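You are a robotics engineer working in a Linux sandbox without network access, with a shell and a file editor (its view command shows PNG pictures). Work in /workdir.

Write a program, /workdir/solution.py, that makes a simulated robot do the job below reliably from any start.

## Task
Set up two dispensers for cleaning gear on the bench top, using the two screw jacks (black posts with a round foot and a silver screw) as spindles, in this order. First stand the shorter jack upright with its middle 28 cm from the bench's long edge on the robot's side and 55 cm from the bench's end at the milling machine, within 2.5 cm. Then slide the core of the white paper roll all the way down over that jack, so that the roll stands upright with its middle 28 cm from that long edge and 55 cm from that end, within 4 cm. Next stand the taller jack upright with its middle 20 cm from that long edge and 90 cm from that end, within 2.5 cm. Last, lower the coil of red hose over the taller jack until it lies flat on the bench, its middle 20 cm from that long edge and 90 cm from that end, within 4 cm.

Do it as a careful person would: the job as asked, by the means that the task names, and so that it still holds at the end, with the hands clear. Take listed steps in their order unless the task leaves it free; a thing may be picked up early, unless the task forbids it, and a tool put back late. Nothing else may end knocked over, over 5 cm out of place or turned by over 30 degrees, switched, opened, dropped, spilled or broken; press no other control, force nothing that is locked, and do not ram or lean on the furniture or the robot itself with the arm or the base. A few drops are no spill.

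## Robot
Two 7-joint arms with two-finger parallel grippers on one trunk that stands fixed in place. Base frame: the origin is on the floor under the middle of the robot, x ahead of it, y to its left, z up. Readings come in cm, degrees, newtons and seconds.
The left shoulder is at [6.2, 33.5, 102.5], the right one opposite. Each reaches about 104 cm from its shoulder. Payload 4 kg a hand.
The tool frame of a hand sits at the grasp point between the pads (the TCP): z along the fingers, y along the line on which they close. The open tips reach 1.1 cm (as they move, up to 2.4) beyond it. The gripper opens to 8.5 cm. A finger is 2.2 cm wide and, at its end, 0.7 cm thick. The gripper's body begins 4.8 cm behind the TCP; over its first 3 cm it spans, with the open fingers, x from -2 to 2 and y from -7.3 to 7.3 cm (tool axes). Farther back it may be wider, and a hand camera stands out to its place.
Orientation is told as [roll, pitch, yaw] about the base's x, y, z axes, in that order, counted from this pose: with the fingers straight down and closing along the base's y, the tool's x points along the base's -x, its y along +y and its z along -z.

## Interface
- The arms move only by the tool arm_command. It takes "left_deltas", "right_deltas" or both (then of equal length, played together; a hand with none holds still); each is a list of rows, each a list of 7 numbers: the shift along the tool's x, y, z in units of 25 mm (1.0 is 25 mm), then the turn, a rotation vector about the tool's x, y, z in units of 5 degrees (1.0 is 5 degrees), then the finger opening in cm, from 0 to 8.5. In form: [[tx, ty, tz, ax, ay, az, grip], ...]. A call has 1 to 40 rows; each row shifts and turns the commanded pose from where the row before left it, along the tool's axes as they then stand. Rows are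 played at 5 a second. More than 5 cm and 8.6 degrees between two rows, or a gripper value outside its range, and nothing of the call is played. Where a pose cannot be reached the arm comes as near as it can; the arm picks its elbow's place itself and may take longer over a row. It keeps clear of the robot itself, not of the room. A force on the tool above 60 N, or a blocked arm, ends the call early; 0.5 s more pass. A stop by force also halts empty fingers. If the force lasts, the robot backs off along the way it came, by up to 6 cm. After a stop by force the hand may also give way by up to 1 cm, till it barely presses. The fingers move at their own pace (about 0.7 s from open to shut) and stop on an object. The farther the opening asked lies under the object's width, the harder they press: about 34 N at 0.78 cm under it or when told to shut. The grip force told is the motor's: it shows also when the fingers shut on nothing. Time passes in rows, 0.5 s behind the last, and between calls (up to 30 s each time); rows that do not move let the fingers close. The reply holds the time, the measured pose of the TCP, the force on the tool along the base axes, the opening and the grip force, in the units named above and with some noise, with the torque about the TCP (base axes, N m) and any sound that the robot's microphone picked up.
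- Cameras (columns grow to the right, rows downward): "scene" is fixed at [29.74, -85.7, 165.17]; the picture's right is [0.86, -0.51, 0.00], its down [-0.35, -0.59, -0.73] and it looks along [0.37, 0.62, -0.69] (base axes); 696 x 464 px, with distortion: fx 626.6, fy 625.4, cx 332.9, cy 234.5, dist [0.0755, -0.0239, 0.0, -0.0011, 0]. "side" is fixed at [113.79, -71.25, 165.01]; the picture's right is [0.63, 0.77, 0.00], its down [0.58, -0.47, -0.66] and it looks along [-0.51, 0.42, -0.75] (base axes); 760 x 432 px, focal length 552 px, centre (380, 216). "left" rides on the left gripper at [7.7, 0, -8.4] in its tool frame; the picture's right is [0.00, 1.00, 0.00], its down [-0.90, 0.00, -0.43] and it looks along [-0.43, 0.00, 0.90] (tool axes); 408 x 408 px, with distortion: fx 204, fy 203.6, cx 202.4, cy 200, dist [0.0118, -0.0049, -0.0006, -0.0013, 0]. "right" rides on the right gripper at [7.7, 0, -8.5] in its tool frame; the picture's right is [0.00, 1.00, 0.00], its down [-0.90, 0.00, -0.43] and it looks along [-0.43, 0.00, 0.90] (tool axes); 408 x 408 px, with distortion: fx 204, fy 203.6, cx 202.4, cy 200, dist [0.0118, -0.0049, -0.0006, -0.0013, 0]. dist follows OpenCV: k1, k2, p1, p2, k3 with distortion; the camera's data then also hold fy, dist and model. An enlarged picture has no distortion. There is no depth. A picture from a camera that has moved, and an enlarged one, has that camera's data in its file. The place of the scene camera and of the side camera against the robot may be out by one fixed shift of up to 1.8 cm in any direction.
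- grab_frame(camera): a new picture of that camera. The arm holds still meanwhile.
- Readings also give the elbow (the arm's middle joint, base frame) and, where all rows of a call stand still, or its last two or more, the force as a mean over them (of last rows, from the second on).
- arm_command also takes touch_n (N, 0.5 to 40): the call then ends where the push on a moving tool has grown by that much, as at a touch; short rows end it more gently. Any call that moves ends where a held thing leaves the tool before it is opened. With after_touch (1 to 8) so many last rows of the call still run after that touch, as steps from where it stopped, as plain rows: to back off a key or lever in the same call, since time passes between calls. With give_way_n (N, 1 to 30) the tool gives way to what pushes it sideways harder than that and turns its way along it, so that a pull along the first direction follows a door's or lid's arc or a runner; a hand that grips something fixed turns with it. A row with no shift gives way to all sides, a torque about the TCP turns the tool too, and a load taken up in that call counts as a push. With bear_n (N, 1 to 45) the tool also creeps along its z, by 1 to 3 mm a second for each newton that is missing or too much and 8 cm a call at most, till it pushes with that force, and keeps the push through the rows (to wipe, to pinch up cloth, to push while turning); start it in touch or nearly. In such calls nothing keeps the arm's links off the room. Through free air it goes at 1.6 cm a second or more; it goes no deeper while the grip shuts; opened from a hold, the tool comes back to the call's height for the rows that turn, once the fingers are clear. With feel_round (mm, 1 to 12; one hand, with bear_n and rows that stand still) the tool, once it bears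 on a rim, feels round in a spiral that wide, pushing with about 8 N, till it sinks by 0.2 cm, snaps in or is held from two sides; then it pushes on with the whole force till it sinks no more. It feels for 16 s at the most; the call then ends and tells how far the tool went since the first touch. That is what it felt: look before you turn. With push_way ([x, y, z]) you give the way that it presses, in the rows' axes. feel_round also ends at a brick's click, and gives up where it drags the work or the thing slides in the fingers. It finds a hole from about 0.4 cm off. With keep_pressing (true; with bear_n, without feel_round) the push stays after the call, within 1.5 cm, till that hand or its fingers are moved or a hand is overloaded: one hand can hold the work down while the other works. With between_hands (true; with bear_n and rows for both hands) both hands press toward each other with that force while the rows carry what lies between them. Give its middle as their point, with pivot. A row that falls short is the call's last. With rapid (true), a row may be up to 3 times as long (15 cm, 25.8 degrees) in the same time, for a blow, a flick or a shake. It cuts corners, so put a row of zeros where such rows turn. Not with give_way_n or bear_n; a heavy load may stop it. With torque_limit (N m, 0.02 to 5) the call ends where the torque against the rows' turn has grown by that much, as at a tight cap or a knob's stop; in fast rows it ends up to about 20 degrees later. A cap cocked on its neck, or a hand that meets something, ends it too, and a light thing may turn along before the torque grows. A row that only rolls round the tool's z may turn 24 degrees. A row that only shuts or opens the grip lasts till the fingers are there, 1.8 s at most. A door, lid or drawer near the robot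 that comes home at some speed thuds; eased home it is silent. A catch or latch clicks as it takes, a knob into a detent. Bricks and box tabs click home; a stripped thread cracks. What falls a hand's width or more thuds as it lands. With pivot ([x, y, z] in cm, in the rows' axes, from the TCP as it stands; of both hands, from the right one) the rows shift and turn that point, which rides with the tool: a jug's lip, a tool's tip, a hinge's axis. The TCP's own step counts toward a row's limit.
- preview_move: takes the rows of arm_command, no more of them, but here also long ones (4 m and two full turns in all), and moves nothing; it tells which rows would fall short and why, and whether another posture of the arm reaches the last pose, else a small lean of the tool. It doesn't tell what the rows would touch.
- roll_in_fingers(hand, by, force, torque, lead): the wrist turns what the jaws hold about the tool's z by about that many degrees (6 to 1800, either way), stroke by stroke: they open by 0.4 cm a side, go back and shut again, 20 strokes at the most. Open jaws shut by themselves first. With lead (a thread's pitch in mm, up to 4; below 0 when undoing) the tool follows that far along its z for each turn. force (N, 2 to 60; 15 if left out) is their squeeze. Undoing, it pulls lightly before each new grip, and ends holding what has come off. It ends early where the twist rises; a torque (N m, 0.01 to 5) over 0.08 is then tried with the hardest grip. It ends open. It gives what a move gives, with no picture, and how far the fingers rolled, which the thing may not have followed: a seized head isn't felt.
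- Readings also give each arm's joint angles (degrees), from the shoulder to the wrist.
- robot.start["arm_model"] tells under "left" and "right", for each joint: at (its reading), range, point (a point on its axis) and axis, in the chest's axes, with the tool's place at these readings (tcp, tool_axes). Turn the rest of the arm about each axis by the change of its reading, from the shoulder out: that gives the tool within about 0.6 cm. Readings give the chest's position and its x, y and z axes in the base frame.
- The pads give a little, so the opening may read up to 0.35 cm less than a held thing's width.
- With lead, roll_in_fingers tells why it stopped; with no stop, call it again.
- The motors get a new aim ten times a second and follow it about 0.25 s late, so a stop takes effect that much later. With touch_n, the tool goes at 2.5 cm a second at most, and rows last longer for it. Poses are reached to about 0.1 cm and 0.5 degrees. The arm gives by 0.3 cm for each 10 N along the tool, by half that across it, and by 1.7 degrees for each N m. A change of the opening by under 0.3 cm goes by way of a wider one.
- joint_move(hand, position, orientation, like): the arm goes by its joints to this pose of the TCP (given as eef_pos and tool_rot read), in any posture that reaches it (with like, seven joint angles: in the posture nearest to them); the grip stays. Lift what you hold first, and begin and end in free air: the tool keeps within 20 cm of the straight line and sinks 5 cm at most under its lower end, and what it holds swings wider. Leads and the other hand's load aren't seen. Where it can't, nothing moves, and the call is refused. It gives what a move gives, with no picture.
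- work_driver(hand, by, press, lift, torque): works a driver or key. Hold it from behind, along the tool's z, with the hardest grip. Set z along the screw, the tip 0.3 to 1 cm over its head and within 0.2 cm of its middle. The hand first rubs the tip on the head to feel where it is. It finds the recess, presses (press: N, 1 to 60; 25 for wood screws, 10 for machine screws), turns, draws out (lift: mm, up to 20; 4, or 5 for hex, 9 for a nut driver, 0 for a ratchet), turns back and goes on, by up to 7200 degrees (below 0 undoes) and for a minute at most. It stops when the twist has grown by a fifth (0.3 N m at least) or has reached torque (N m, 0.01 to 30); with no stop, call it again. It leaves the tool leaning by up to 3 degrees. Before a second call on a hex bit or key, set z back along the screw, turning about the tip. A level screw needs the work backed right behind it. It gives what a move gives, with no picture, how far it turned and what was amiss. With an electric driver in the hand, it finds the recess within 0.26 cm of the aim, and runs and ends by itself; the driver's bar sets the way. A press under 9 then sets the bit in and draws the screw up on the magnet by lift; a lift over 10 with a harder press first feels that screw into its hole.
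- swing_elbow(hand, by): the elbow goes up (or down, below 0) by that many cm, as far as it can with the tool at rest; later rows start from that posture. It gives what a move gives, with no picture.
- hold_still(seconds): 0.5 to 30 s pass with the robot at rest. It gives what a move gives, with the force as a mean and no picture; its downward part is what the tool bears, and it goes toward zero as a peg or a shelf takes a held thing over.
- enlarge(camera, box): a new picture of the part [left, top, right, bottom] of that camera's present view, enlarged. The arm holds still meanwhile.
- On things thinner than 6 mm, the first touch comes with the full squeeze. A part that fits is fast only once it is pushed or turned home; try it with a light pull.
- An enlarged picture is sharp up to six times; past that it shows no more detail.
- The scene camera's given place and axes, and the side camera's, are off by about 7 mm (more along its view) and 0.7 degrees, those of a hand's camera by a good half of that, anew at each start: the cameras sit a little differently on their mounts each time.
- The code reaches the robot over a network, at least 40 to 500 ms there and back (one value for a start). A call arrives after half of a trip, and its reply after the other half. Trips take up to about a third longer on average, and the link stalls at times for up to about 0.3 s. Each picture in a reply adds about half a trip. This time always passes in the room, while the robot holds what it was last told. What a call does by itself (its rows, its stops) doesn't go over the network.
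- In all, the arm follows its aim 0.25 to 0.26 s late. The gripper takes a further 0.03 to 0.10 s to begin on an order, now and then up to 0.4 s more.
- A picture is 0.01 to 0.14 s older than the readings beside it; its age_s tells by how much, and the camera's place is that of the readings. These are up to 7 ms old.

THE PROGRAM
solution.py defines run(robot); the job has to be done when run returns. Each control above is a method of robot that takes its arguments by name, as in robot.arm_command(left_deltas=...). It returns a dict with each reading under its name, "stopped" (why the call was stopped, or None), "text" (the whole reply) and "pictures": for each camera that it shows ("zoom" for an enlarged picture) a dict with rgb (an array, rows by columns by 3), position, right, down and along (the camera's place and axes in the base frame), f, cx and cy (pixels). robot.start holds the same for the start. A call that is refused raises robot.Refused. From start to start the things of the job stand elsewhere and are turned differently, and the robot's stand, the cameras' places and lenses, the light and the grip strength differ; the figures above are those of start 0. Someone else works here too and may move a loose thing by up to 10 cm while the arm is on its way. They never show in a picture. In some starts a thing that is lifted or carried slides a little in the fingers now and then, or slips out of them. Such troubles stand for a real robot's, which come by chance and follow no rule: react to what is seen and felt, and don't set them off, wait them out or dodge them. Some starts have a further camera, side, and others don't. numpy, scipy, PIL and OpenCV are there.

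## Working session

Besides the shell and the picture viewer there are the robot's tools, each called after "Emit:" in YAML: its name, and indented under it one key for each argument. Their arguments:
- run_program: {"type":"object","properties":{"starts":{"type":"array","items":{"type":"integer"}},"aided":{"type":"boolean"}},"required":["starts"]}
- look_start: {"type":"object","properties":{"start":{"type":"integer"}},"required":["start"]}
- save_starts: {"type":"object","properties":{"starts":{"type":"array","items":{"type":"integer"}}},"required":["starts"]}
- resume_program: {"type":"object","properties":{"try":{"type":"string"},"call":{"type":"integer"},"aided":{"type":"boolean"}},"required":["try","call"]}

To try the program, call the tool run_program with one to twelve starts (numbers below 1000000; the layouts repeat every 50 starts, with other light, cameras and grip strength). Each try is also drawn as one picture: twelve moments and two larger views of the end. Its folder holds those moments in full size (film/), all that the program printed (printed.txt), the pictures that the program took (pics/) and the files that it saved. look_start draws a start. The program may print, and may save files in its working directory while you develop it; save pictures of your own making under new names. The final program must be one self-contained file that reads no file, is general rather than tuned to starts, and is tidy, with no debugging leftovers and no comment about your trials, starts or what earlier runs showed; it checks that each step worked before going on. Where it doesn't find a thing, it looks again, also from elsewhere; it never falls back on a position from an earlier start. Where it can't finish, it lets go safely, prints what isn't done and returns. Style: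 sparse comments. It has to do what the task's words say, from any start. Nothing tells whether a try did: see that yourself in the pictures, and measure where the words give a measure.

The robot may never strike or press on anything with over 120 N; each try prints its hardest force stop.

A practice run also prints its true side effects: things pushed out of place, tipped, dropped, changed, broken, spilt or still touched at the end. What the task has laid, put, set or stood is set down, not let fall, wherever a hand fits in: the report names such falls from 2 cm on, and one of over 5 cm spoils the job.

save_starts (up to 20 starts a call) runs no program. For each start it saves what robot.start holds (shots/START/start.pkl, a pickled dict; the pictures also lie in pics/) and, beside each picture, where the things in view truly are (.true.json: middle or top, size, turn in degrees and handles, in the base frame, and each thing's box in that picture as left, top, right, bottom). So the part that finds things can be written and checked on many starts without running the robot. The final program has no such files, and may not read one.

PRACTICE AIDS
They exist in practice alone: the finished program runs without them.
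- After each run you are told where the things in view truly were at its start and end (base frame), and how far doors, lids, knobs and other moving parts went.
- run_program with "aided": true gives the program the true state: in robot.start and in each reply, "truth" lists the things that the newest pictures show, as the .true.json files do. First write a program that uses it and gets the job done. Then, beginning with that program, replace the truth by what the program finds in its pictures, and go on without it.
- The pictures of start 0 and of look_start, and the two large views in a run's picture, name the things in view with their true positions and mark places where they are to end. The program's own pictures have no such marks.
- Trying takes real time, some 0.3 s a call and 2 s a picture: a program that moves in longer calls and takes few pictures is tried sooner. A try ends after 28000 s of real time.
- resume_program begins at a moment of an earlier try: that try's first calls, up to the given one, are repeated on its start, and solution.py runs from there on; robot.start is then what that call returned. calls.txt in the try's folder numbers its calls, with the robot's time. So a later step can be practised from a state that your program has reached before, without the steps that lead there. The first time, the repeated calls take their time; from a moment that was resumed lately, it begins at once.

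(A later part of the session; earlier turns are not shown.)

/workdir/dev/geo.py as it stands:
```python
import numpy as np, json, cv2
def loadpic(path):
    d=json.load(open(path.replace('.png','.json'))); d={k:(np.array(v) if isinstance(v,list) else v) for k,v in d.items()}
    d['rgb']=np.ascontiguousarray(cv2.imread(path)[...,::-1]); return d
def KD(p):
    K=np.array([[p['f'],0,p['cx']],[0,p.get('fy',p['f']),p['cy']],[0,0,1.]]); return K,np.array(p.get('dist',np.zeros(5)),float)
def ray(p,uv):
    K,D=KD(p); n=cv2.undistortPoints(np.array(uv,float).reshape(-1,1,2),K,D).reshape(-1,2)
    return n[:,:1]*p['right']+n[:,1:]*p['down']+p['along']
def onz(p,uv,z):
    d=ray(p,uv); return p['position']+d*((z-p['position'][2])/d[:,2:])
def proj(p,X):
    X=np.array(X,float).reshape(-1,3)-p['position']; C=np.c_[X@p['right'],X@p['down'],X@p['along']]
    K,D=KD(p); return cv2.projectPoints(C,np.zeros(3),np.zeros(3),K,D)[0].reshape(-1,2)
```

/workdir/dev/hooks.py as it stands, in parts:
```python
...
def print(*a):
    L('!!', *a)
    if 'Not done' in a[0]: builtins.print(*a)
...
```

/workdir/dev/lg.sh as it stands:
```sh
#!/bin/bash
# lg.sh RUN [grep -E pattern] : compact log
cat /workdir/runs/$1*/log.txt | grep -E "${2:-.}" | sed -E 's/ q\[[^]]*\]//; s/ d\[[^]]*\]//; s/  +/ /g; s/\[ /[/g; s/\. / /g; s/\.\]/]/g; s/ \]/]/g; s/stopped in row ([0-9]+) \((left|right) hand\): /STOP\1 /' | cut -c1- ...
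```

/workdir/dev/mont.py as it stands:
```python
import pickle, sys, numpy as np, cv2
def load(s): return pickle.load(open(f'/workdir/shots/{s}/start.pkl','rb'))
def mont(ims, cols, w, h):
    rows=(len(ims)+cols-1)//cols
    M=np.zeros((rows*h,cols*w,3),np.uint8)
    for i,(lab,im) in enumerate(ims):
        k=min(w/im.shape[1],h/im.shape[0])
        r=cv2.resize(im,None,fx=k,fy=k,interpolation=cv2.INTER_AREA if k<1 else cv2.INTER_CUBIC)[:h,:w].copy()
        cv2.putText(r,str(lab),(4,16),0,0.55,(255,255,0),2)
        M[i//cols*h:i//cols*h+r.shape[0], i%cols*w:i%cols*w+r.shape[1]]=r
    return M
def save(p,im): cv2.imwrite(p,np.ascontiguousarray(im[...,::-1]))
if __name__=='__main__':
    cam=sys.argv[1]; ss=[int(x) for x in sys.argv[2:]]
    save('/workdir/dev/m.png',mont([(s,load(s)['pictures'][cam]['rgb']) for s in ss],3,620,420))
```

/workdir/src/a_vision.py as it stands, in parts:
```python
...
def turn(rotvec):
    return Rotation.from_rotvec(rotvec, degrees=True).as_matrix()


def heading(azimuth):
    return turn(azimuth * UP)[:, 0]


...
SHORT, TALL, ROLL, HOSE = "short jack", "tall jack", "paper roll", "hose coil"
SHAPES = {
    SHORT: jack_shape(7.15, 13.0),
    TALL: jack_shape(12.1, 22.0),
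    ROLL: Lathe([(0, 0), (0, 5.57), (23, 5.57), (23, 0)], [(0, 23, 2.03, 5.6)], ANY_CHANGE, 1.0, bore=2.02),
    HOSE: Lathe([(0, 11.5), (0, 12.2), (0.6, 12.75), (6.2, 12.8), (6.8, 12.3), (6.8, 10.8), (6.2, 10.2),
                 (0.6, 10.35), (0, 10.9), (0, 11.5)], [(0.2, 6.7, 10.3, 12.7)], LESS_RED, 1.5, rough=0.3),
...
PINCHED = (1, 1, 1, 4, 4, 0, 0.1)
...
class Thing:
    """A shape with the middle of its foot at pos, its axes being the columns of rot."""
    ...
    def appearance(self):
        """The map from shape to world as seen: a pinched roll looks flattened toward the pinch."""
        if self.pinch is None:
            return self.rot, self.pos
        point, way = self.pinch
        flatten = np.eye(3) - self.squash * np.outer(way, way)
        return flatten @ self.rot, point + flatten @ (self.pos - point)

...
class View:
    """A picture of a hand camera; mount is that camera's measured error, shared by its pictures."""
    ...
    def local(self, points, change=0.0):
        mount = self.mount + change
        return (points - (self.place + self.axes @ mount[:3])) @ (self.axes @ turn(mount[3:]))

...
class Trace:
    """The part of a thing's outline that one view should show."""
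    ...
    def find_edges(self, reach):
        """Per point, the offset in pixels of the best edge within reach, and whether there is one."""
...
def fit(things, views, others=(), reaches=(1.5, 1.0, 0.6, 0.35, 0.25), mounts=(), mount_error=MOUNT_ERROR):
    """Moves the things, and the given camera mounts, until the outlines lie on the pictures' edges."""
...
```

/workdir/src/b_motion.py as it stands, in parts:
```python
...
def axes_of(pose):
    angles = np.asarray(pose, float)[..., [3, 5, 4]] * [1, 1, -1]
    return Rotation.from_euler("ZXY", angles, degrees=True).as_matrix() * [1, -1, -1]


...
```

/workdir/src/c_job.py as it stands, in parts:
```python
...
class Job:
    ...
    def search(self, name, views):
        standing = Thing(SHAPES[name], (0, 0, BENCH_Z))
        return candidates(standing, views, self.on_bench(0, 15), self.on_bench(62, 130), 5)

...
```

Emit:
run_program:
  starts: [0,5,7,11]
  aided: true

```text
start 0: the program ran to its end; ended at 487 s after 302 calls; force stops 0; side effects: paper towel roll was let fall 3 cm into its place; picture: runs/012_start0/film.png
truly, at the start (base frame, cm): screw jack middle [84.2, -44.5, 75.6], turned 160.0 degrees; steel bench top top [81.5, -5.0, 72.0], turned 180.0 degrees; paper towel roll middle [71.7, -16.9, 83.5], turned -88.0 degrees; screw jack middle [58.2, -24.1, 78.0], turned -11.0 degrees; coiled hose middle [71.0, 24.8, 75.4], turned 17.0 degrees; cycle stop button middle [52.3, -72.9, 112.6], slid to -0.0 (shut 0.0, open 0.4); cycle start button middle [52.3, -73.8, 117.4], slid to -0.0 (shut 0.0, open 0.4); emergency stop button middle [52.5, -72.7, 122.9], slid to 0.0 (shut 0.0, open 0.8); jack five head middle [58.2, -24.1, 93.0], turned to -0.0 degrees (shut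 0.0, open 3600.0); feed dial middle [63.5, -72.9, 113.2], turned to 30.0 degrees (shut -90.0, open 90.0); end key middle [60.7, -74.4, 117.9], slid to -0.0 (shut 0.0, open 0.2); count zero key middle [58.3, -75.0, 120.8], slid to -0.0 (shut 0.0, open 0.2); rel key middle [63.0, -74.4, 117.7], slid to -0.0 (shut 0.0, open 0.2); hold key middle [60.6, -75.0, 120.8], slid to -0.0 (shut 0.0, open 0.2); c lock key middle [58.0, -75.6, 123.7], slid to -0.0 (shut 0.0, open 0.2); jack five thread middle [58.2, -24.1, 86.3], slid to -0.0 (shut 0.0, open 2.0)
truly, at the end (base frame, cm): screw jack middle [85.3, -33.0, 75.6], turned 167.0 degrees; steel bench top top [81.5, -5.0, 72.0], turned 180.0 degrees; paper towel roll middle [84.8, -32.8, 85.5], turned -108.0 degrees; screw jack middle [75.3, 2.3, 78.0], turned 5.0 degrees; coiled hose middle [71.0, 24.8, 75.4], turned 17.0 degrees; jack three head middle [85.3, -33.0, 84.0], turned to 0.3 degrees (shut 0.0, open 3600.0); jack three thread middle [85.3, -33.0, 79.3], slid to 0.0 (shut 0.0, open 2.0); degreaser bottle trigger middle [58.1, 48.9, 90.0], turned to -0.0 degrees (shut 0.0, open 20.0); program ten key middle [79.4, -72.8, 106.8], slid to -0.0 (shut 0.0, open 0.2); program eleven key middle [77.3, -72.8, 106.8], slid to -0.0 (shut 0.0, open 0.2); program twelve key middle [75.3, -72.8, 106.8], slid to -0.0 (shut 0.0, open 0.2); t five key middle [79.6, -73.1, 111.1], slid to -0.0 (shut 0.0, open 0.2); axis dial middle [84.8, -72.7, 112.3], turned to 90.0 degrees (shut -90.0, open 90.0); t six key middle [77.5, -73.1, 111.1], slid to -0.0 (shut 0.0, open 0.2); t three key middle [79.6, -73.5, 113.2], slid to -0.0 (shut 0.0, open 0.2); t four key middle [77.5, -73.5, 113.2], slid to -0.0 (shut 0.0, open 0.2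)
truly, parts that move: cycle stop button slides from 0 (shut) to 4 (open) mm: -0 at the start, -0 to -0 on the way, -0 at the end; cycle start button slides from 0 (shut) to 4 (open) mm: -0 at the start, -0 to -0 on the way, -0 at the end; emergency stop button slides from 0 (shut) to 8 (open) mm: 0 at the start, 0 to 0 on the way, 0 at the end; jack five head turns from 0 (shut) to 3600 (open) degrees: -0 at the start, -0 to -0 on the way, -0 at the end; feed dial turns from -90 (shut) to 90 (open) degrees: 30 at the start, 30 to 30 on the way, 30 at the end; end key slides from 0 (shut) to 2 (open) mm: -0 at the start, -0 to -0 on the way, -0 at the end; count zero key slides from 0 (shut) to 2 (open) mm: -0 at the start, -0 to -0 on the way, -0 at the end; rel key slides from 0 (shut) to 2 (open) mm: -0 at the start, -0 to -0 on the way, -0 at the end
Not done: the paper roll isn't in its place.
Not done: the hose coil isn't in its place.

start 5: the program ran to its end; ended at 534 s after 315 calls; force stops 0; side effects: screw jack tipped; picture: runs/012_start5/film.png
truly, at the start (base frame, cm): screw jack middle [61.2, -18.4, 75.6], turned 172.0 degrees; steel bench top top [76.5, 0.0, 72.0], turned 180.0 degrees; paper towel roll middle [81.5, -15.0, 83.5], turned 84.0 degrees; screw jack middle [59.6, -8.7, 78.0], turned 162.0 degrees; coiled hose middle [68.5, 30.9, 75.4], turned 5.0 degrees; jack five head middle [59.6, -8.7, 93.0], turned to -0.0 degrees (shut 0.0, open 3600.0); jack three head middle [61.2, -18.4, 84.0], turned to -0.0 degrees (shut 0.0, open 3600.0); jack five thread middle [59.6, -8.7, 86.3], slid to -0.0 (shut 0.0, open 2.0); jack three thread middle [61.2, -18.4, 79.3], slid to -0.0 (shut 0.0, open 2.0); degreaser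 bottle trigger middle [53.1, 53.9, 90.0], turned to -0.0 degrees (shut 0.0, open 20.0)
truly, at the end (base frame, cm): screw jack middle [77.6, -27.0, 75.6], turned 135.0 degrees; steel bench top top [76.5, 0.0, 72.0], turned 180.0 degrees; paper towel roll middle [77.6, -26.4, 85.5], turned 78.0 degrees; screw jack middle [72.8, 7.8, 74.4], turned 125.0 degrees; coiled hose middle [68.5, 30.9, 75.4], turned 5.0 degrees; jack three head middle [77.6, -27.0, 84.0], turned to -0.0 degrees (shut 0.0, open 3600.0); jack three thread middle [77.6, -27.0, 79.3], slid to -0.0 (shut 0.0, open 2.0); degreaser bottle trigger middle [53.1, 53.9, 90.0], turned to -0.0 degrees (shut 0.0, open 20.0); degreaser bottle middle [56.0, 55.0, 83.2], turned 20.0 degrees; program eighteen key middle [70.3, -67.7, 102.2], slid to -0.0 (shut 0.0, open 0.2); program fifteen key middle [70.3, -67.7, 104.5], slid to -0.0 (shut 0.0, open 0.2); program seventeen key middle [72.3, -67.7, 102.2], slid to -0.0 (shut 0.0, open 0.2); program fourteen key middle [72.3, -67.7, 104.5], slid to -0.0 (shut 0.0, open 0.2); program sixteen key middle [74.4, -67.7, 102.2], slid to -0.0 (shut 0.0, open 0.2); program thirteen key middle [74.4, -67.7, 104.5], slid to -0.0 (shut 0.0, open 0.2); program nine key middle [78.2, -67.7, 102.2], slid to -0.0 (shut 0.0, open 0.2)
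truly, parts that move: jack five head turns from 0 (shut) to 3600 (open) degrees: -0 at the start, -0 to 2.6 on the way, 1 at the end; jack three head turns from 0 (shut) to 3600 (open) degrees: -0 at the start, -0 to -0 on the way, -0 at the end; jack five thread slides from 0 (shut) to 20 (open) mm: -0 at the start, -0 to -0 on the way, 0 at the end; jack three thread slides from 0 (shut) to 20 (open) mm: -0 at the start, -0 to -0 on the way, -0 at the end; degreaser bottle trigger turns from 0 (shut) to 20 (open) degrees: -0 at the start, -0 to -0 on the way, -0 at the end; vice two front jaw slides from 0 (shut) to 12 (open) mm: 6.1 at the start, 6.1 to 6.1 on the way, 6.1 at the end; program eighteen key slides from 0 (shut) to 2 (open) mm: -0 at the start, -0 to -0 on the way, -0 at the end; program fifteen key slides from 0 (shut) to 2 (open) mm: -0 at the start, -0 to -0 on the way, -0 at the end
Not done: the tall jack isn't in its place.
Not done: the hose coil isn't in its place.

start 7: the program ran to its end; ended at 278 s after 183 calls; force stops 0; side effects: none; picture: runs/012_start7/film.png
truly, at the start (base frame, cm): screw jack middle [65.5, -13.7, 75.6], turned 138.0 degrees; steel bench top top [81.5, 0.0, 72.0], turned -180.0 degrees; paper towel roll middle [97.0, -24.7, 83.5], turned 177.0 degrees; screw jack middle [60.6, 4.3, 78.0], turned -61.0 degrees; coiled hose middle [67.6, 29.5, 75.4], turned 177.0 degrees; jack five head middle [60.6, 4.3, 93.0], turned to -0.0 degrees (shut 0.0, open 3600.0); jack three head middle [65.5, -13.7, 84.0], turned to -0.0 degrees (shut 0.0, open 3600.0); jack three thread middle [65.5, -13.7, 79.3], slid to -0.0 (shut 0.0, open 2.0); jack five thread middle [60.6, 4.3, 86.3], slid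 to -0.0 (shut 0.0, open 2.0); degreaser bottle trigger middle [58.1, 54.0, 90.0], turned to -0.0 degrees (shut 0.0, open 20.0)
truly, at the end (base frame, cm): screw jack middle [83.1, -27.9, 75.6], turned 122.0 degrees; steel bench top top [81.5, 0.0, 72.0], turned -180.0 degrees; paper towel roll middle [83.1, -28.1, 85.5], turned 170.0 degrees; screw jack middle [75.2, 6.9, 78.0], turned -62.0 degrees; coiled hose middle [67.6, 29.5, 75.4], turned 177.0 degrees; jack five head middle [75.2, 6.9, 93.0], turned to 1.0 degrees (shut 0.0, open 3600.0); jack five thread middle [75.2, 6.9, 86.3], slid to 0.0 (shut 0.0, open 2.0); degreaser bottle trigger middle [58.1, 54.0, 90.0], turned to -0.0 degrees (shut 0.0, open 20.0)
truly, parts that move: jack five head turns from 0 (shut) to 3600 (open) degrees: -0 at the start, -0 to 1 on the way, 1 at the end; jack three head turns from 0 (shut) to 3600 (open) degrees: -0 at the start, -0 to 0.1 on the way, 0 at the end; jack three thread slides from 0 (shut) to 20 (open) mm: -0 at the start, -0 to -0 on the way, -0 at the end; jack five thread slides from 0 (shut) to 20 (open) mm: -0 at the start, -0 to -0 on the way, 0 at the end; degreaser bottle trigger turns from 0 (shut) to 20 (open) degrees: -0 at the start, -0 to -0 on the way, -0 at the end; program eighteen key slides from 0 (shut) to 2 (open) mm: -0 at the start, -0 to -0 on the way, -0 at the end; program seventeen key slides from 0 (shut) to 2 (open) mm: -0 at the start, -0 to -0 on the way, -0 at the end; program sixteen key slides from 0 (shut) to 2 (open) mm: -0 at the start, -0 to -0 on the way, -0 at the end
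Not done: the hose coil isn't in its place.

start 11: the program ran to its end; ended at 420 s after 253 calls; force stops 0; side effects: none; picture: runs/012_start11/film.png
truly, at the start (base frame, cm): screw jack middle [67.5, -43.2, 75.6], turned -88.0 degrees; steel bench top top [76.5, 5.0, 72.0], turned 180.0 degrees; paper towel roll middle [79.4, -5.2, 83.5], turned 53.0 degrees; screw jack middle [58.2, -12.4, 78.0], turned -175.0 degrees; coiled hose middle [63.7, 36.2, 75.4], turned -3.0 degrees; jack five head middle [58.2, -12.4, 93.0], turned to -0.0 degrees (shut 0.0, open 3600.0); jack five thread middle [58.2, -12.4, 86.3], slid to -0.0 (shut 0.0, open 2.0); jack three head middle [67.5, -43.2, 84.0], turned to -0.0 degrees (shut 0.0, open 3600.0); cycle stop button middle [47.3, -62.9, 112.6], slid to -0.0 (shut 0.0, open 0.4); jack three thread middle [67.5, -43.2, 79.3], slid to -0.0 (shut 0.0, open 2.0); feed dial middle [58.5, -62.9, 113.2], turned to 30.0 degrees (shut -90.0, open 90.0); cycle start button middle [47.3, -63.8, 117.4], slid to -0.0 (shut 0.0, open 0.4); emergency stop button middle [47.5, -62.7, 122.9], slid to 0.0 (shut 0.0, open 0.8); end key middle [55.7, -64.4, 117.9], slid to -0.0 (shut 0.0, open 0.2); rel key middle [58.0, -64.4, 117.7], slid to -0.0 (shut 0.0, open 0.2); count zero key middle [53.3, -65.0, 120.8], slid to -0.0 (shut 0.0, open 0.2)
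truly, at the end (base frame, cm): screw jack middle [78.7, -23.1, 75.6], turned -71.0 degrees; steel bench top top [76.5, 5.0, 72.0], turned 180.0 degrees; paper towel roll middle [79.0, -23.7, 85.4], turned 39.0 degrees; screw jack middle [70.3, 12.4, 78.0], turned -166.0 degrees; coiled hose middle [69.9, 12.4, 75.4], turned -3.0 degrees; jack five head middle [70.3, 12.4, 93.0], turned to 0.5 degrees (shut 0.0, open 3600.0); feed dial middle [58.5, -62.9, 113.2], turned to 30.0 degrees (shut -90.0, open 90.0); cycle stop button middle [47.3, -62.9, 112.6], slid to -0.0 (shut 0.0, open 0.4); emergency stop button middle [47.5, -62.7, 122.9], slid to 0.0 (shut 0.0, open 0.8); jack five thread middle [70.3, 12.4, 86.3], slid to 0.0 (shut 0.0, open 2.0); end key middle [55.7, -64.4, 117.9], slid to -0.0 (shut 0.0, open 0.2); rel key middle [58.0, -64.4, 117.7], slid to -0.0 (shut 0.0, open 0.2); cycle start button middle [47.3, -63.8, 117.4], slid to -0.0 (shut 0.0, open 0.4); abs key middle [60.3, -64.4, 117.7], slid to -0.0 (shut 0.0, open 0.2); mode dial middle [67.0, -62.8, 112.8], turned to 60.0 degrees (shut -60.0, open 60.0); hold key middle [55.6, -65.0, 120.8], slid to -0.0 (shut 0.0, open 0.2)
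truly, parts that move: jack five head turns from 0 (shut) to 3600 (open) degrees: -0 at the start, -0 to 0.5 on the way, 0.5 at the end; jack five thread slides from 0 (shut) to 20 (open) mm: -0 at the start, -0 to -0 on the way, 0 at the end; jack three head turns from 0 (shut) to 3600 (open) degrees: -0 at the start, -0 to 2.7 on the way, 1.5 at the end; cycle stop button slides from 0 (shut) to 4 (open) mm: -0 at the start, -0 to -0 on the way, -0 at the end; jack three thread slides from 0 (shut) to 20 (open) mm: -0 at the start, -0 to -0 on the way, 0 at the end; feed dial turns from -90 (shut) to 90 (open) degrees: 30 at the start, 30 to 30 on the way, 30 at the end; cycle start button slides from 0 (shut) to 4 (open) mm: -0 at the start, -0 to -0 on the way, -0 at the end; emergency stop button slides from 0 (shut) to 8 (open) mm: 0 at the start, 0 to 0 on the way, 0 at the end
```

```bash
cd /workdir; for s in 0 5 7 11; do echo "== $s"; dev/lg.sh 012_start$s/ '!!|^> (do_step|make_room|thread|set_down)|TEXT|PANEL|preview' 210 | uniq -c; done
```

```text
== 0
== 5
== 7
== 11cat: '/workdir/runs/012_start0/*/log.txt': No such file or directory
cat: '/workdir/runs/012_start5/*/log.txt': No such file or directory
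cat: '/workdir/runs/012_start7/*/log.txt': No such file or directory
cat: '/workdir/runs/012_start11/*/log.txt': No such file or directory
```

```bash
cd /workdir && sed -i 's#runs/$1\*/log.txt#runs/$1/log.txt#' dev/lg.sh; for s in 0 5 7 11; do echo "== $s"; dev/lg.sh 012_start$s '!!|^> (do_step|make_room|thread)|TEXT|PANEL|preview' 210 | uniq -c | sed 's/^ *1 //; s/^ *//'; done
```

```text
== 0
> do_step short jack
> do_step paper roll
> thread_roll
!! Trying again: the core doesn't go over the jack
> do_step paper roll
!! Trying again: the paper roll isn't where it was
> do_step paper roll
!! Trying again: the paper roll isn't where it was
> do_step paper roll
!! Trying again: the hand met something on its way to the paper roll
> do_step paper roll
!! Trying again: the hand met something on its way to the paper roll
> do_step paper roll
!! Trying again: the hand met something on its way to the paper roll
> do_step paper roll
> do_step tall jack
2 !! Trying again: the short jack wasn't found
> do_step paper roll
!! Trying again: the hand met something on its way to the paper roll
!! Not done: the paper roll isn't in its place.
!! Not done: the hose coil isn't in its place.
== 5
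> do_step short jack
> do_step paper roll
> thread_roll
> do_step tall jack
TEXT t: 219.2 | left_eef_pos: [44.18, 40.22, 115.32] | left_tool_rot: [0.2, 15.0, -179.8] | left_ft_force: [0.3, 0.1, -0.5] | left_mean force: [-0.29, -0.26, -0.2] | left_ft_torque: [0.0, -0.02, 0.01] | left_g
!! Trying again: the held thing slipped out
9 !! Trying again: the tall jack wasn't found
!! Not done: the tall jack isn't in its place.
!! Not done: the hose coil isn't in its place.
== 7
> do_step short jack
> do_step paper roll
> make_room paper roll
> do_step paper roll
> thread_roll
> do_step tall jack
> do_step hose coil
#134 preview left hand would fall short: row 5, 6, 7, 8 (row 5: joint 7 at its end (1 is at the shoulder); short by 0.6 cm and 3.0 degrees; another posture of the arm reaches the last pose)
!! Trying again: the left arm can't follow its path
> do_step hose coil
#141 preview left hand would fall short: row 5, 6, 7, 8 (row 5: joint 7 at its end (1 is at the shoulder); short by 0.6 cm and 3.0 degrees; another posture of the arm reaches the last pose)
!! Trying again: the left arm can't follow its path
> do_step hose coil
#148 preview left hand would fall short: row 5, 6, 7, 8 (row 5: joint 7 at its end (1 is at the shoulder); short by 0.6 cm and 3.0 degrees; another posture of the arm reaches the last pose)
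!! Trying again: the left arm can't follow its path
> do_step hose coil
#155 preview left hand would fall short: row 5, 6, 7, 8 (row 5: joint 7 at its end (1 is at the shoulder); short by 0.6 cm and 3.0 degrees; another posture of the arm reaches the last pose)
!! Trying again: the left arm can't follow its path
> do_step hose coil
#162 preview left hand would fall short: row 5, 6, 7, 8 (row 5: joint 7 at its end (1 is at the shoulder); short by 0.6 cm and 3.0 degrees; another posture of the arm reaches the last pose)
!! Trying again: the left arm can't follow its path
> do_step hose coil
#169 preview left hand would fall short: row 5, 6, 7, 8 (row 5: joint 7 at its end (1 is at the shoulder); short by 0.6 cm and 3.0 degrees; another posture of the arm reaches the last pose)
!! Trying again: the left arm can't follow its path
> do_step hose coil
#176 preview left hand would fall short: row 5, 6, 7, 8 (row 5: joint 7 at its end (1 is at the shoulder); short by 0.6 cm and 3.0 degrees; another posture of the arm reaches the last pose)
!! Trying again: the left arm can't follow its path
> do_step hose coil
#183 preview left hand would fall short: row 5, 6, 7, 8 (row 5: joint 7 at its end (1 is at the shoulder); short by 0.6 cm and 3.0 degrees; another posture of the arm reaches the last pose)
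!! Trying again: the left arm can't follow its path
!! Not done: the hose coil isn't in its place.
== 11
> do_step short jack
TEXT t: 69.6 | left_eef_pos: [44.04, 40.12, 114.68] | left_tool_rot: [0.5, 15.1, -179.9] | left_ft_force: [-1.0, 0.8, 1.0] | left_mean force: [-0.05, 0.19, 0.21] | left_ft_torque: [-0.05, -0.02, 0.0] | left_gr
!! Trying again: the held thing slipped out
> do_step short jack
!! Trying again: the grip on the short jack failed
> do_step short jack
TEXT t: 126.9 | left_eef_pos: [44.2, 40.01, 114.76] | left_tool_rot: [-0.2, 14.9, 179.7] | left_ft_force: [-0.4, -0.6, -0.2] | left_mean force: [0.37, -0.4, 0.09] | left_ft_torque: [0.03, -0.01, 0.0] | left_gr
!! Trying again: the held thing slipped out
> do_step short jack
> do_step paper roll
> thread_roll
!! Trying again: the core doesn't go over the jack
> do_step paper roll
> do_step tall jack
> do_step hose coil
```

```bash
cd /workdir && dev/lg.sh 012_start0 | grep -v -E 'find_path|pic ' | awk '/do_step paper/{c++} c==1' | grep -v -E 'sup.*(tall|hose)| arm l' | head -75
```

```text
> do_step paper roll
< plan 0.4s paper roll [82.96 -32.83 74.2] right tilt 34 pick [72.03 -20.47 95.65 14.14 34 0] end 0
> pick_up paper roll
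 #57 t110 arm r6 [60.5 -19.8 106.1 14 33.8 -0.1] w8.52 F[0.5 0.5 -0.4] 
 sup 0.85 v1 paper [71.8 -16.97 72] err[0.1 -0.07]
 #59 t113 arm r3 [60.5 -19.8 106.1 14 33.8 -0.1] w5.73 F[-0.2 -0.2 -0.1] 
 #61 t115 arm r5 [68.2 -21.6 101.5 14.1 34 0.2] w5.73 F[0.7 -0.3 -0.2] 
 sup 0.87 v1 paper [71.79 -16.97 72] err[0.09 -0.07]
 #63 t117 arm r3 [68.2 -21.4 101.4 14.1 34.4 -0.1] w5.73 F[0.2 -0.3 0] 
 #64 t121 arm r16 [72 -20.3 95.6 14 33.6 -0.1] w5.73 F[-0.2 0.1 -0] touch2.5 
 #65 t123 arm r3 [72 -20.3 95.7 14.2 33.6 -0.1] w3.14 F[0.1 -0.4 1.1] 
 #66 t125 arm r6 [71.9 -20.3 98 14.1 33.6 -0.1] w3.09 F[0.1 -0.2 -1.7] 
 #68 t129 arm r14 [82.5 -36 111.6 0.6 33.6 -0.2] w3.02 F[0.1 -0.3 -1.6] 
> thread_roll
 TRUE paper (83.9, -33.1, 98.6) (11.2, 11.2, 23.0)
 sup 0.84 v2 paper [84.64 -32.6 86.93] ax[-0.05 0.01] sq0.21 err[0.13 0.48]
 sup 0.91 v2 short [82.98 -32.73 72] err[0.08 0.07]
 #76 t141 arm r6 [82 -36.4 111.1 0.7 30.5 0.4] w2.91 F[-0.2 -0.1 -1.6] 
 #77 t145 arm r28 [82.1 -36.4 109.7 0.6 30.6 0.4] w2.91 F[0.3 0.6 -1] touch1.5 STOP12 the force on the tool change 
 #78 t147 arm r8 [82.1 -36.4 112.4 0.7 30.5 0.4] w2.88 F[0.4 0.1 -1.4] 
 TRUE paper (82.8, -33.3, 99.3) (11.2, 11.2, 23.0)
 sup 0.90 v2 paper [82.87 -32.73 87.52] ax[0 -0] sq0.21 err[0.08 0.51]
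 sup 0.91 v2 short [82.98 -32.74 72] err[0.08 0.06]
 #84 t154 arm r5 [82.2 -36.3 111 0.6 31 0.1] w2.88 F[-0.1 0 -1.7] 
 #85 t157 arm r27 [82.3 -36.2 110.1 0.6 30.6 0.1] w2.69 F[-3.8 0.3 8.4] touch1.5 STOP10 the force on the tool change 
 #86 t159 arm r7 [82.3 -36.2 111.9 0.6 30.4 0.1] w2.69 F[-0.1 -0.2 -1.3] 
 TRUE paper (82.6, -33.0, 98.4) (11.2, 11.2, 23.0)
 sup 0.92 v2 paper [82.65 -32.96 86.75] ax[0.01 0.02] sq0.21 err[0.16 0.28]
 sup 0.91 v2 short [82.97 -32.72 72] err[0.07 0.08]
 #92 t166 arm r4 [82.3 -36.5 111.3 0.6 30.9 1] w2.69 F[-0.1 0.2 -1.7] 
 #93 t169 arm r27 [82.5 -36.5 110 0.7 30.8 1.1] w2.69 F[0.9 -0.5 0.4] touch1.5 STOP13 the force on the tool change 
 #94 t172 arm r8 [82.4 -36.5 112.6 0.6 31 1] w2.69 F[0 0.1 -1.7] 
 TRUE paper (82.6, -33.0, 99.2) (11.2, 11.2, 23.0)
 sup 0.92 v2 paper [82.47 -32.44 87.54] ax[0.02 -0.01] sq0.21 err[0.12 0.4]
 sup 0.91 v2 short [82.97 -32.74 72] err[0.07 0.06]
 #100 t179 arm r5 [82.3 -36.5 111.3 0.6 32.2 0.5] w2.69 F[0.1 -0 -1.9] 
 #101 t182 arm r28 [82.3 -36.4 110 0.7 32.2 0.4] w2.69 F[-0.4 -0.5 -0.7] touch1.5 STOP13 the force on the tool change 
 #102 t185 arm r8 [82.3 -36.4 112.6 0.7 32.3 0.4] w2.69 F[0.4 -0.2 -1.5] 
!! Trying again: the core doesn't go over the jack
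 #104 t187 arm r8 [82.4 -36.3 99.6 0.6 32.5 0.6] w2.69 F[0.6 1 -2.4] 
> set_down
 #105 t189 arm r23 [82.5 -36.4 99.3 0.6 32.4 0.6] w2.69 F[0.5 1.5 -2.1] touch3 STOP4 the force on the tool changed 
 #106 t191 arm r3 [82.4 -36.4 99.4 0.6 32.2 0] w5.73 F[-0.2 0.4 -0.5] 
 #107 t194 arm r10 [78.6 -36.5 105.2 0.6 32.2 0] w5.73 F[-0 0.2 0.2] 
> survey
 #109 t197 arm r12 [55 -29.9 115.1 -0.1 20.1 0] w5.73 F[-0.2 -0.1 -0.1] 
 TRUE paper (82.2, -33.1, 85.4) (11.2, 11.2, 23.0)
 sup 0.33 v2 paper [82.9 -33.58 72] err[0.7 -0.48]
 sup 0.79 v2 paper [83.01 -32.98 73.79] ax[-0.05 -0.02] sq0.00 err[0.18 -0.09]
```

```bash
cd /workdir && cat runs/012_start7/log.txt | grep -E 'arm r' | sed -E 's/.*arm (r[0-9]+) .* d(\[[^]]*\])(.*)/\1 \2\3/; s/ +/ /g' | cut -c1-60 | head -40
```

```text
r5 [0. 0. 0. 0. 0. 0.] 
r3 [-0.02 -0.03 -0.02 0.17 0.2 0.19] 
r6 [-0.12 0.06 0.03 0.24 -0.1 0.09] 
r9 [-0.02 -0.02 0.15 0.09 -0.14 -0. ] 
r9 [-0.02 0.09 0.03 0.02 0.01 -0.17] 
r7 [-0.16 0.06 -0.01 0.22 -0. -0.13] 
r12 [-0.01 -0.01 -0.09 -0.11 0.18 0.28] 
r6 [-0.07 -0.01 -0.09 -0.01 -0.02 -0.16] 
r3 [-0.03 -0.06 0.03 0.09 -0.02 0.1 ] 
r23 [ 0.11 -0.04 -0.02 0.19 -0.12 0.36] touch2.5 
r3 [ 0.12 -0.09 0. 0.14 -0.02 0.28] 
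r6 [ 0.03 -0.05 -0.08 0.09 -0.12 0.02] 
r12 [ 0.06 -0.12 -0.05 -0.04 0.08 0.07] 
r3 [ 0.06 -0.12 -0.02 0.07 0.28 0.16] 
r23 [ 0. 0. 0. -0. 0. -0.] touch5 stopped in row 17 (right h
r3 [ 0.03 0.02 0.03 -0. -0.2 0.35] 
r12 [ 0.02 -0.04 0.02 -0. -0.1 0.35] 
r9 [-0. 0.01 0.1 -0. -0.1 0.35] 
r8 [ 0.03 0.13 0.28 0.06 -0.12 0.25] 
r8 [-0.03 0. -0.28 -0.03 -0.2 -0. ] 
r3 [-0.03 0.01 -0.25 -0.03 -0.1 -0. ] 
r6 [-0.11 0.08 -0.05 -0.15 -0.2 0.06] 
r3 [-0.07 0. 0.06 -0.26 -0.3 0.13] 
r17 [-0.03 0.1 0.01 -0.08 -0.2 -0.06] touch2.5 
r3 [-0.02 -0.09 0.28 -0.22 0.2 0.32] 
r6 [-0.07 0.19 -0.06 -0. -0.1 0. ] 
r11 [-0.13 0.08 -0.01 -0.05 -0.3 -0.17] 
r3 [-0.11 0. -0.07 -0.02 -0.1 -0.17] 
r22 [0. 0. 0. 0. 0. 0.] touch3 stopped in row 12 (right hand
r3 [ 0.04 -0.13 0.13 0.13 -0.1 0.19] 
r10 [ 0.12 -0.03 -0.05 0.12 -0.4 -0.06] 
r10 [ 0.06 -0.09 0.11 0.06 -0.36 -0.09] 
r9 [ 0.25 -0.05 -0.05 -0.05 -0.07 -0.06] 
r5 [ 0.11 -0.1 0.08 -0.14 -0.27 0.19] 
r3 [ 0.13 -0.08 -0. 0.3 -0.17 0.02] 
r16 [ 0.05 -0.05 0.01 0.24 -0.07 -0.15] touch2.5 
r3 [ 0.11 -0.16 0.26 0.14 -0.07 -0.15] 
r6 [ 0.08 0.03 -0.02 0.12 -0.07 -0.31] 
r14 [ 0.12 -0.04 -0.12 0.17 -0.2 -0.07] 
r9 [ 0.11 -0.01 0.04 0.17 -0.04 -0.32] 
```

```bash
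cd /workdir && cat > dev/sq.py <<'E'
import re,sys,glob,numpy as np
num=lambda s: np.array([float(x) for x in re.findall(r'-?\d+\.?\d*(?:e-?\d+)?',s)])
for f in sorted(sum([glob.glob(f'/workdir/runs/{a}*/log.txt') for a in sys.argv[1:]],[])):
    L=open(f).read().split('\n')
    for i,l in enumerate(L):
        m=re.search(r'arm r\d+ \[(.*?)\] w([\d.]+)',l)
        if m: p=num(m[1]); w=float(m[2])
        m=re.search(r'sup .* paper \[(.*?)\] ax\[(.*?)\] sq([\d.]+) err\[(.*?)\]',l)
        if m and float(m[3])>0:
            pos,ax,sq,err=num(m[1]),num(m[2]),float(m[3]),num(m[4]); je=num(re.search(r'err\[(.*?)\]',L[i+1])[1])
            a=np.radians(p[3]); fw=np.array([np.cos(a),np.sin(a)]); lf=np.array([-fw[1],fw[0]])
            mid=pos[:2]+11.5*ax; tr=mid-err
            nxt=next(x for x in L[i:] if 'touch' in x)
            print(f.split('/')[-2],f"tilt {p[4]:.0f} w {w:.2f} sq {sq:.2f} true lat {(tr-p[:2])@lf:.2f} fw {(tr-p[:2])@fw:.2f} | vis lat {(mid-p[:2])@lf*(1-sq):.2f} | relerr lat {(err-je)@lf:.2f} fw {(err-je)@fw:.2f} | ax lat {ax@lf:.2f} fw {ax@fw:.2f} top-tcp {pos[2]+23-p[2]:.1f}",'HIT' if 'stopped' in nxt else 'ok')
E
python3 dev/sq.py 011 012; ls runs/012_start0/pics | sed -n '50,100p' | grep png | tr '\n' ' '
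```

```text
011_start3 tilt 28 w 3.30 sq 0.17 true lat 3.76 fw 0.53 | vis lat 3.25 | relerr lat -0.01 fw 0.04 | ax lat -0.01 fw -0.01 top-tcp -0.8 HIT
011_start3 tilt 27 w 3.18 sq 0.17 true lat 3.47 fw 1.31 | vis lat 3.00 | relerr lat -0.00 fw 0.07 | ax lat 0.02 fw -0.08 top-tcp -1.1 ok
012_start0 tilt 34 w 3.02 sq 0.21 true lat 3.02 fw 1.47 | vis lat 2.76 | relerr lat 0.41 fw 0.05 | ax lat 0.01 fw -0.05 top-tcp -1.7 HIT
012_start0 tilt 30 w 2.88 sq 0.21 true lat 3.15 fw 0.73 | vis lat 2.89 | relerr lat 0.45 fw 0.01 | ax lat 0.00 fw 0.00 top-tcp -1.9 HIT
012_start0 tilt 30 w 2.69 sq 0.21 true lat 3.19 fw 0.34 | vis lat 2.74 | relerr lat 0.20 fw 0.09 | ax lat 0.02 fw 0.01 top-tcp -2.2 HIT
012_start0 tilt 31 w 2.69 sq 0.21 true lat 3.54 fw 0.22 | vis lat 3.11 | relerr lat 0.34 fw 0.05 | ax lat -0.01 fw 0.02 top-tcp -2.1 HIT
012_start11 tilt 28 w 3.24 sq 0.16 true lat 3.72 fw 1.43 | vis lat 3.28 | relerr lat -0.01 fw 0.07 | ax lat -0.01 fw -0.09 top-tcp -0.8 ok
012_start11 tilt 23 w 3.24 sq 0.17 true lat 3.66 fw 0.48 | vis lat 3.21 | relerr lat 0.02 fw 0.05 | ax lat -0.01 fw -0.00 top-tcp -0.9 ok
012_start11 tilt 22 w 3.22 sq 0.18 true lat 3.59 fw 0.44 | vis lat 3.14 | relerr lat 0.10 fw 0.03 | ax lat 0.00 fw 0.00 top-tcp -1.0 ok
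012_start11 tilt 23 w 3.27 sq 0.18 true lat 3.59 fw 0.37 | vis lat 3.13 | relerr lat 0.01 fw 0.06 | ax lat 0.00 fw -0.01 top-tcp -1.0 HIT
012_start5 tilt 26 w 3.10 sq 0.16 true lat 3.79 fw 0.55 | vis lat 3.19 | relerr lat -0.29 fw 0.04 | ax lat -0.01 fw -0.01 top-tcp -0.4 HIT
012_start5 tilt 25 w 3.10 sq 0.16 true lat 3.50 fw 0.24 | vis lat 2.88 | relerr lat -0.37 fw 0.08 | ax lat 0.01 fw 0.00 top-tcp -0.5 ok
012_start5 tilt 25 w 3.10 sq 0.15 true lat 3.57 fw 0.48 | vis lat 2.80 | relerr lat -0.56 fw 0.06 | ax lat 0.02 fw -0.03 top-tcp -0.6 ok
012_start7 tilt 34 w 3.08 sq 0.21 true lat 3.31 fw 1.94 | vis lat 2.98 | relerr lat 0.27 fw -0.01 | ax lat -0.01 fw -0.11 top-tcp -0.8 ok
111_right.png 116_left.png 120_left.png 121_right.png 136_right.png 137_left.png 143_right.png 148_right.png 149_left.png 155_right.png 160_right.png 161_left.png 167_right.png 170_right.png 179_right.png 180_left.png 185_right.png 188_right.png 197_right.png 198_left.png 204_right.png 207_right.png 216_right.png 217_left.png 222_right.png 225_right.png 
```

```bash
cd /workdir && cat > dev/thr.py <<'E'
import sys,re,glob; sys.path.insert(0,'/workdir/dev')
from mont import *
ims=[]
for a in sys.argv[1:]:
    run,k=a.split(':'); L=open(f'/workdir/runs/{run}/log.txt').read().split('\n'); fs=[f for f in sorted(glob.glob(f'/workdir/runs/{run}/pics/*.png')) if '/000' not in f]
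    n=0; c=0
    for l in L:
        if ' pic ' in l: n+=1
        if re.search(r'sup .* paper .*sq0\.(?!00)',l):
            if c==int(k): ims+=[(run[4:]+' '+f.split('/')[-1],cv2.imread(f)[...,::-1]) for f in fs[n-3:n]]
            c+=1
save('/workdir/dev/m.png',mont(ims,3,500,500))
E
python3 dev/thr.py 012_start0:1 012_start5:2
```

```text
(no output)
```

View /workdir/dev/m.png

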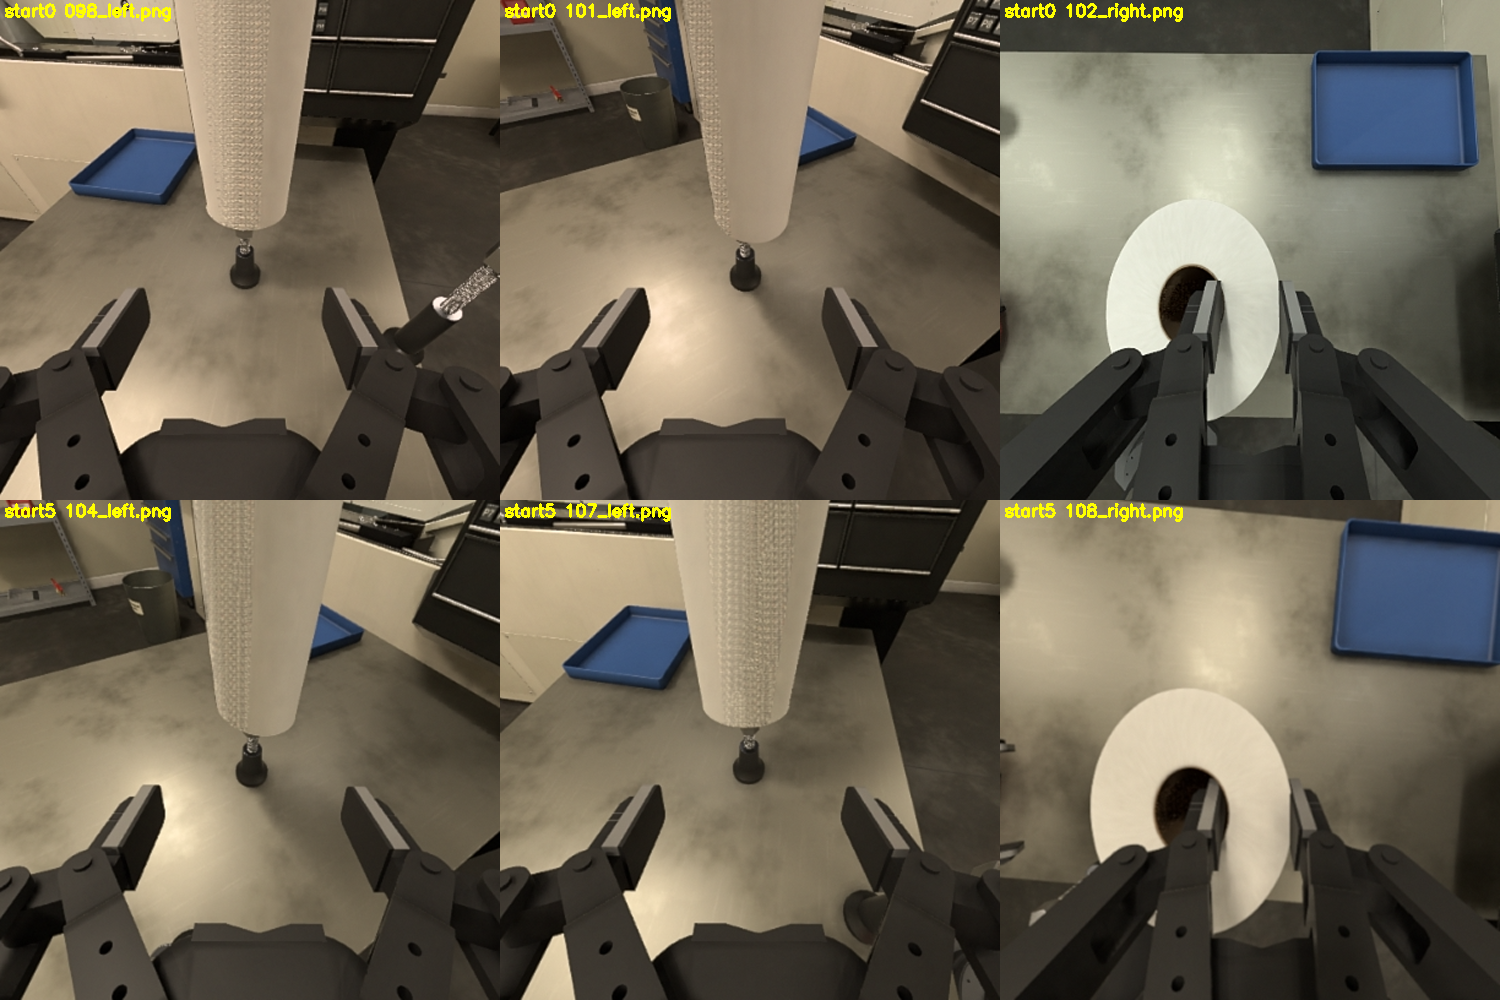

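```bash
cd /workdir && cat > dev/sq2.py <<'E'
import re,sys,glob,numpy as np; sys.path.insert(0,'/workdir/dev')
for f in('a_vision','b_motion'): exec(open(f'/workdir/src/{f}.py').read())
from geo import loadpic
np.set_printoptions(precision=2,suppress=True,linewidth=200)
num=lambda s: np.array([float(x) for x in re.findall(r'-?\d+\.?\d*(?:e-?\d+)?',s)])
def cases(*pre):
  for f in sorted(sum([glob.glob(f'/workdir/runs/{a}*/log.txt') for a in pre],[])):
    L=open(f).read().split('\n'); fs=[x for x in sorted(glob.glob(f[:-7]+'pics/*.png')) if '/000' not in x]; n=0
    for i,l in enumerate(L):
        if ' pic ' in l: n+=1
        if 'first_survey' in l: m=num(l.split('mounts')[1]); mounts={'right':m[:6],'left':m[6:]}
        m=re.search(r'arm r\d+ \[(.*?)\] w([\d.]+)',l)
        if m: p=num(m[1]); w=float(m[2])
        m=re.search(r'TRUE paper \((.*?)\)',l)
        if m: tr=num(m[1])
        m=re.search(r'sup .* paper \[(.*?)\] ax\[(.*?)\] sq([\d.]+) err\[(.*?)\]',l)
        if m and float(m[3])>0:
            pos,ax,sq,err=num(m[1]),num(m[2]),float(m[3]),num(m[4]); je=num(re.search(r'err\[(.*?)\]',L[i+1])[1])
            views=[View(loadpic(x),mounts[h],8.5 if h=='left' else w) for x in fs[n-3:n] for h in mounts if h in x]
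            t=Thing(SHAPES[ROLL],pos,turn(np.degrees([-ax[1],ax[0],0])),PINCHED); t.squash=sq; t.pinch=p[:3],axes_of(p)[:,1]
            yield f.split('/')[-2][4:],p,w,t,views,np.r_[pos[:2]+11.5*ax-err+je,tr[2]]
if __name__=='__main__':
  for name,p,w,t,views,tr in cases(*sys.argv[1:]):
    fit([t],views,reaches=(.5,.3,.25,.25)); lf=-axes_of(p)[:,1]; fw=heading(p[3])
    M,o=t.appearance(); top=M@[0,0,23]+o; bot=o; mid=(top+bot)/2
    T=Trace(t,views[-1]); e,f=T.find_edges(.6); e=e/T.scale; loc=T.local@t.rot.T; r=np.hypot(*T.local[:,:2].T); ang=np.degrees(np.arctan2(loc@lf,loc@fw))
    res=lambda rr:' '.join(f"{np.median(e[k]):5.2f}" if (k:=f&(abs(r-rr)<1)&(abs(ang-a)<16)).any() else '  -  ' for a in(-90,-60,-30,0,30,60,90,120))
    print(f"{name:8s} w{w:.2f} sq{t.squash:.3f} vis top {(top-p[:3])@lf:.2f} mid {(mid-p[:3])@lf:.2f} true mid {(tr-p[:3])@lf:.2f} d {(tr-mid)@lf:.2f} outerface {(top-p[:3])@lf-5.57*(1-t.squash)+w/2:.2f} | {res(5.6)} | {res(2)}")
E
python3 dev/sq2.py 011 012
```

```text
start3   w3.30 sq0.167 vis top 3.19 mid 3.25 true mid 3.89 d 0.65 outerface 0.20 |   -   -0.05 -0.07  0.01  0.06  0.01 -0.02 -0.05 |   -     -     -    0.01 -0.01 -0.00 -0.01   -  
start3   w3.18 sq0.165 vis top 3.18 mid 3.06 true mid 3.71 d 0.64 outerface 0.12 | -0.02 -0.04 -0.02  0.04  0.07  0.05 -0.00 -0.02 |   -     -   -0.01   -    0.05  0.00 -0.00  0.00
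start0   w3.02 sq0.207 vis top 2.81 mid 2.78 true mid 3.13 d 0.35 outerface -0.10 |   -    0.01 -0.01 -0.06 -0.07 -0.07 -0.01  0.00 |   -     -     -    0.01 -0.01 -0.05 -0.10 -0.14
start0   w2.88 sq0.209 vis top 2.79 mid 2.78 true mid 3.12 d 0.34 outerface -0.17 |   -    0.06  0.02 -0.08 -0.08 -0.08 -0.01  0.03 |   -     -     -    0.02 -0.05 -0.10 -0.14   -  
start0   w2.69 sq0.209 vis top 2.94 mid 2.73 true mid 3.24 d 0.51 outerface -0.13 |   -    0.01 -0.01 -0.03 -0.04 -0.04 -0.02  0.53 |   -     -     -   -0.03 -0.04 -0.05 -0.06   -  
start0   w2.69 sq0.210 vis top 2.91 mid 2.89 true mid 3.37 d 0.48 outerface -0.14 |   -    0.02 -0.00 -0.06 -0.05 -0.05 -0.02  0.10 |   -     -     -   -0.03 -0.05 -0.07 -0.08   -  
start11  w3.24 sq0.163 vis top 3.21 mid 3.24 true mid 3.87 d 0.64 outerface 0.17 |  0.01 -0.01   -    0.02  0.01 -0.01 -0.03 -0.01 |  0.01   -     -     -     -     -    0.01  0.00
start11  w3.24 sq0.175 vis top 3.12 mid 3.29 true mid 3.95 d 0.66 outerface 0.14 |   -    0.00 -0.00  0.01 -0.01 -0.03 -0.01 -0.25 |   -    0.00  0.01  0.00 -0.01 -0.01 -0.03 -0.04
start11  w3.22 sq0.177 vis top 3.12 mid 3.31 true mid 3.94 d 0.63 outerface 0.15 |   -   -0.00 -0.01  0.00 -0.00 -0.02 -0.01  0.01 |   -   -0.00  0.00  0.00 -0.01 -0.01 -0.02 -0.03
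start11  w3.27 sq0.176 vis top 3.15 mid 3.42 true mid 4.15 d 0.73 outerface 0.19 |   -   -0.00 -0.01  0.01  0.00 -0.02 -0.02 -0.01 |   -    0.00  0.01 -0.00 -0.01 -0.01 -0.02 -0.02
start5   w3.10 sq0.161 vis top 3.05 mid 3.23 true mid 4.16 d 0.93 outerface -0.07 |   -   -0.17 -0.16 -0.00  0.05 -0.02 -0.10 -0.13 |  0.02   -     -   -0.00 -0.02 -0.01 -0.01 -0.01
start5   w3.10 sq0.160 vis top 2.96 mid 2.97 true mid 3.92 d 0.95 outerface -0.17 |   -   -0.17 -0.16 -0.06  0.06  0.01 -0.07 -0.06 |  0.00   -     -    0.02 -0.01 -0.01 -0.02   -  
start5   w3.10 sq0.146 vis top 3.05 mid 2.86 true mid 3.90 d 1.04 outerface -0.16 |   -   -0.14 -0.08  0.03  0.08  0.01 -0.04  0.00 |  0.03   -     -     -    0.01 -0.00  0.01 -0.02
start7   w3.08 sq0.210 vis top 2.94 mid 2.99 true mid 3.48 d 0.49 outerface 0.08 |  0.02 -0.01  0.00  0.01 -0.01 -0.01 -0.03  0.01 |   -     -     -     -     -     -     -   -0.05
```

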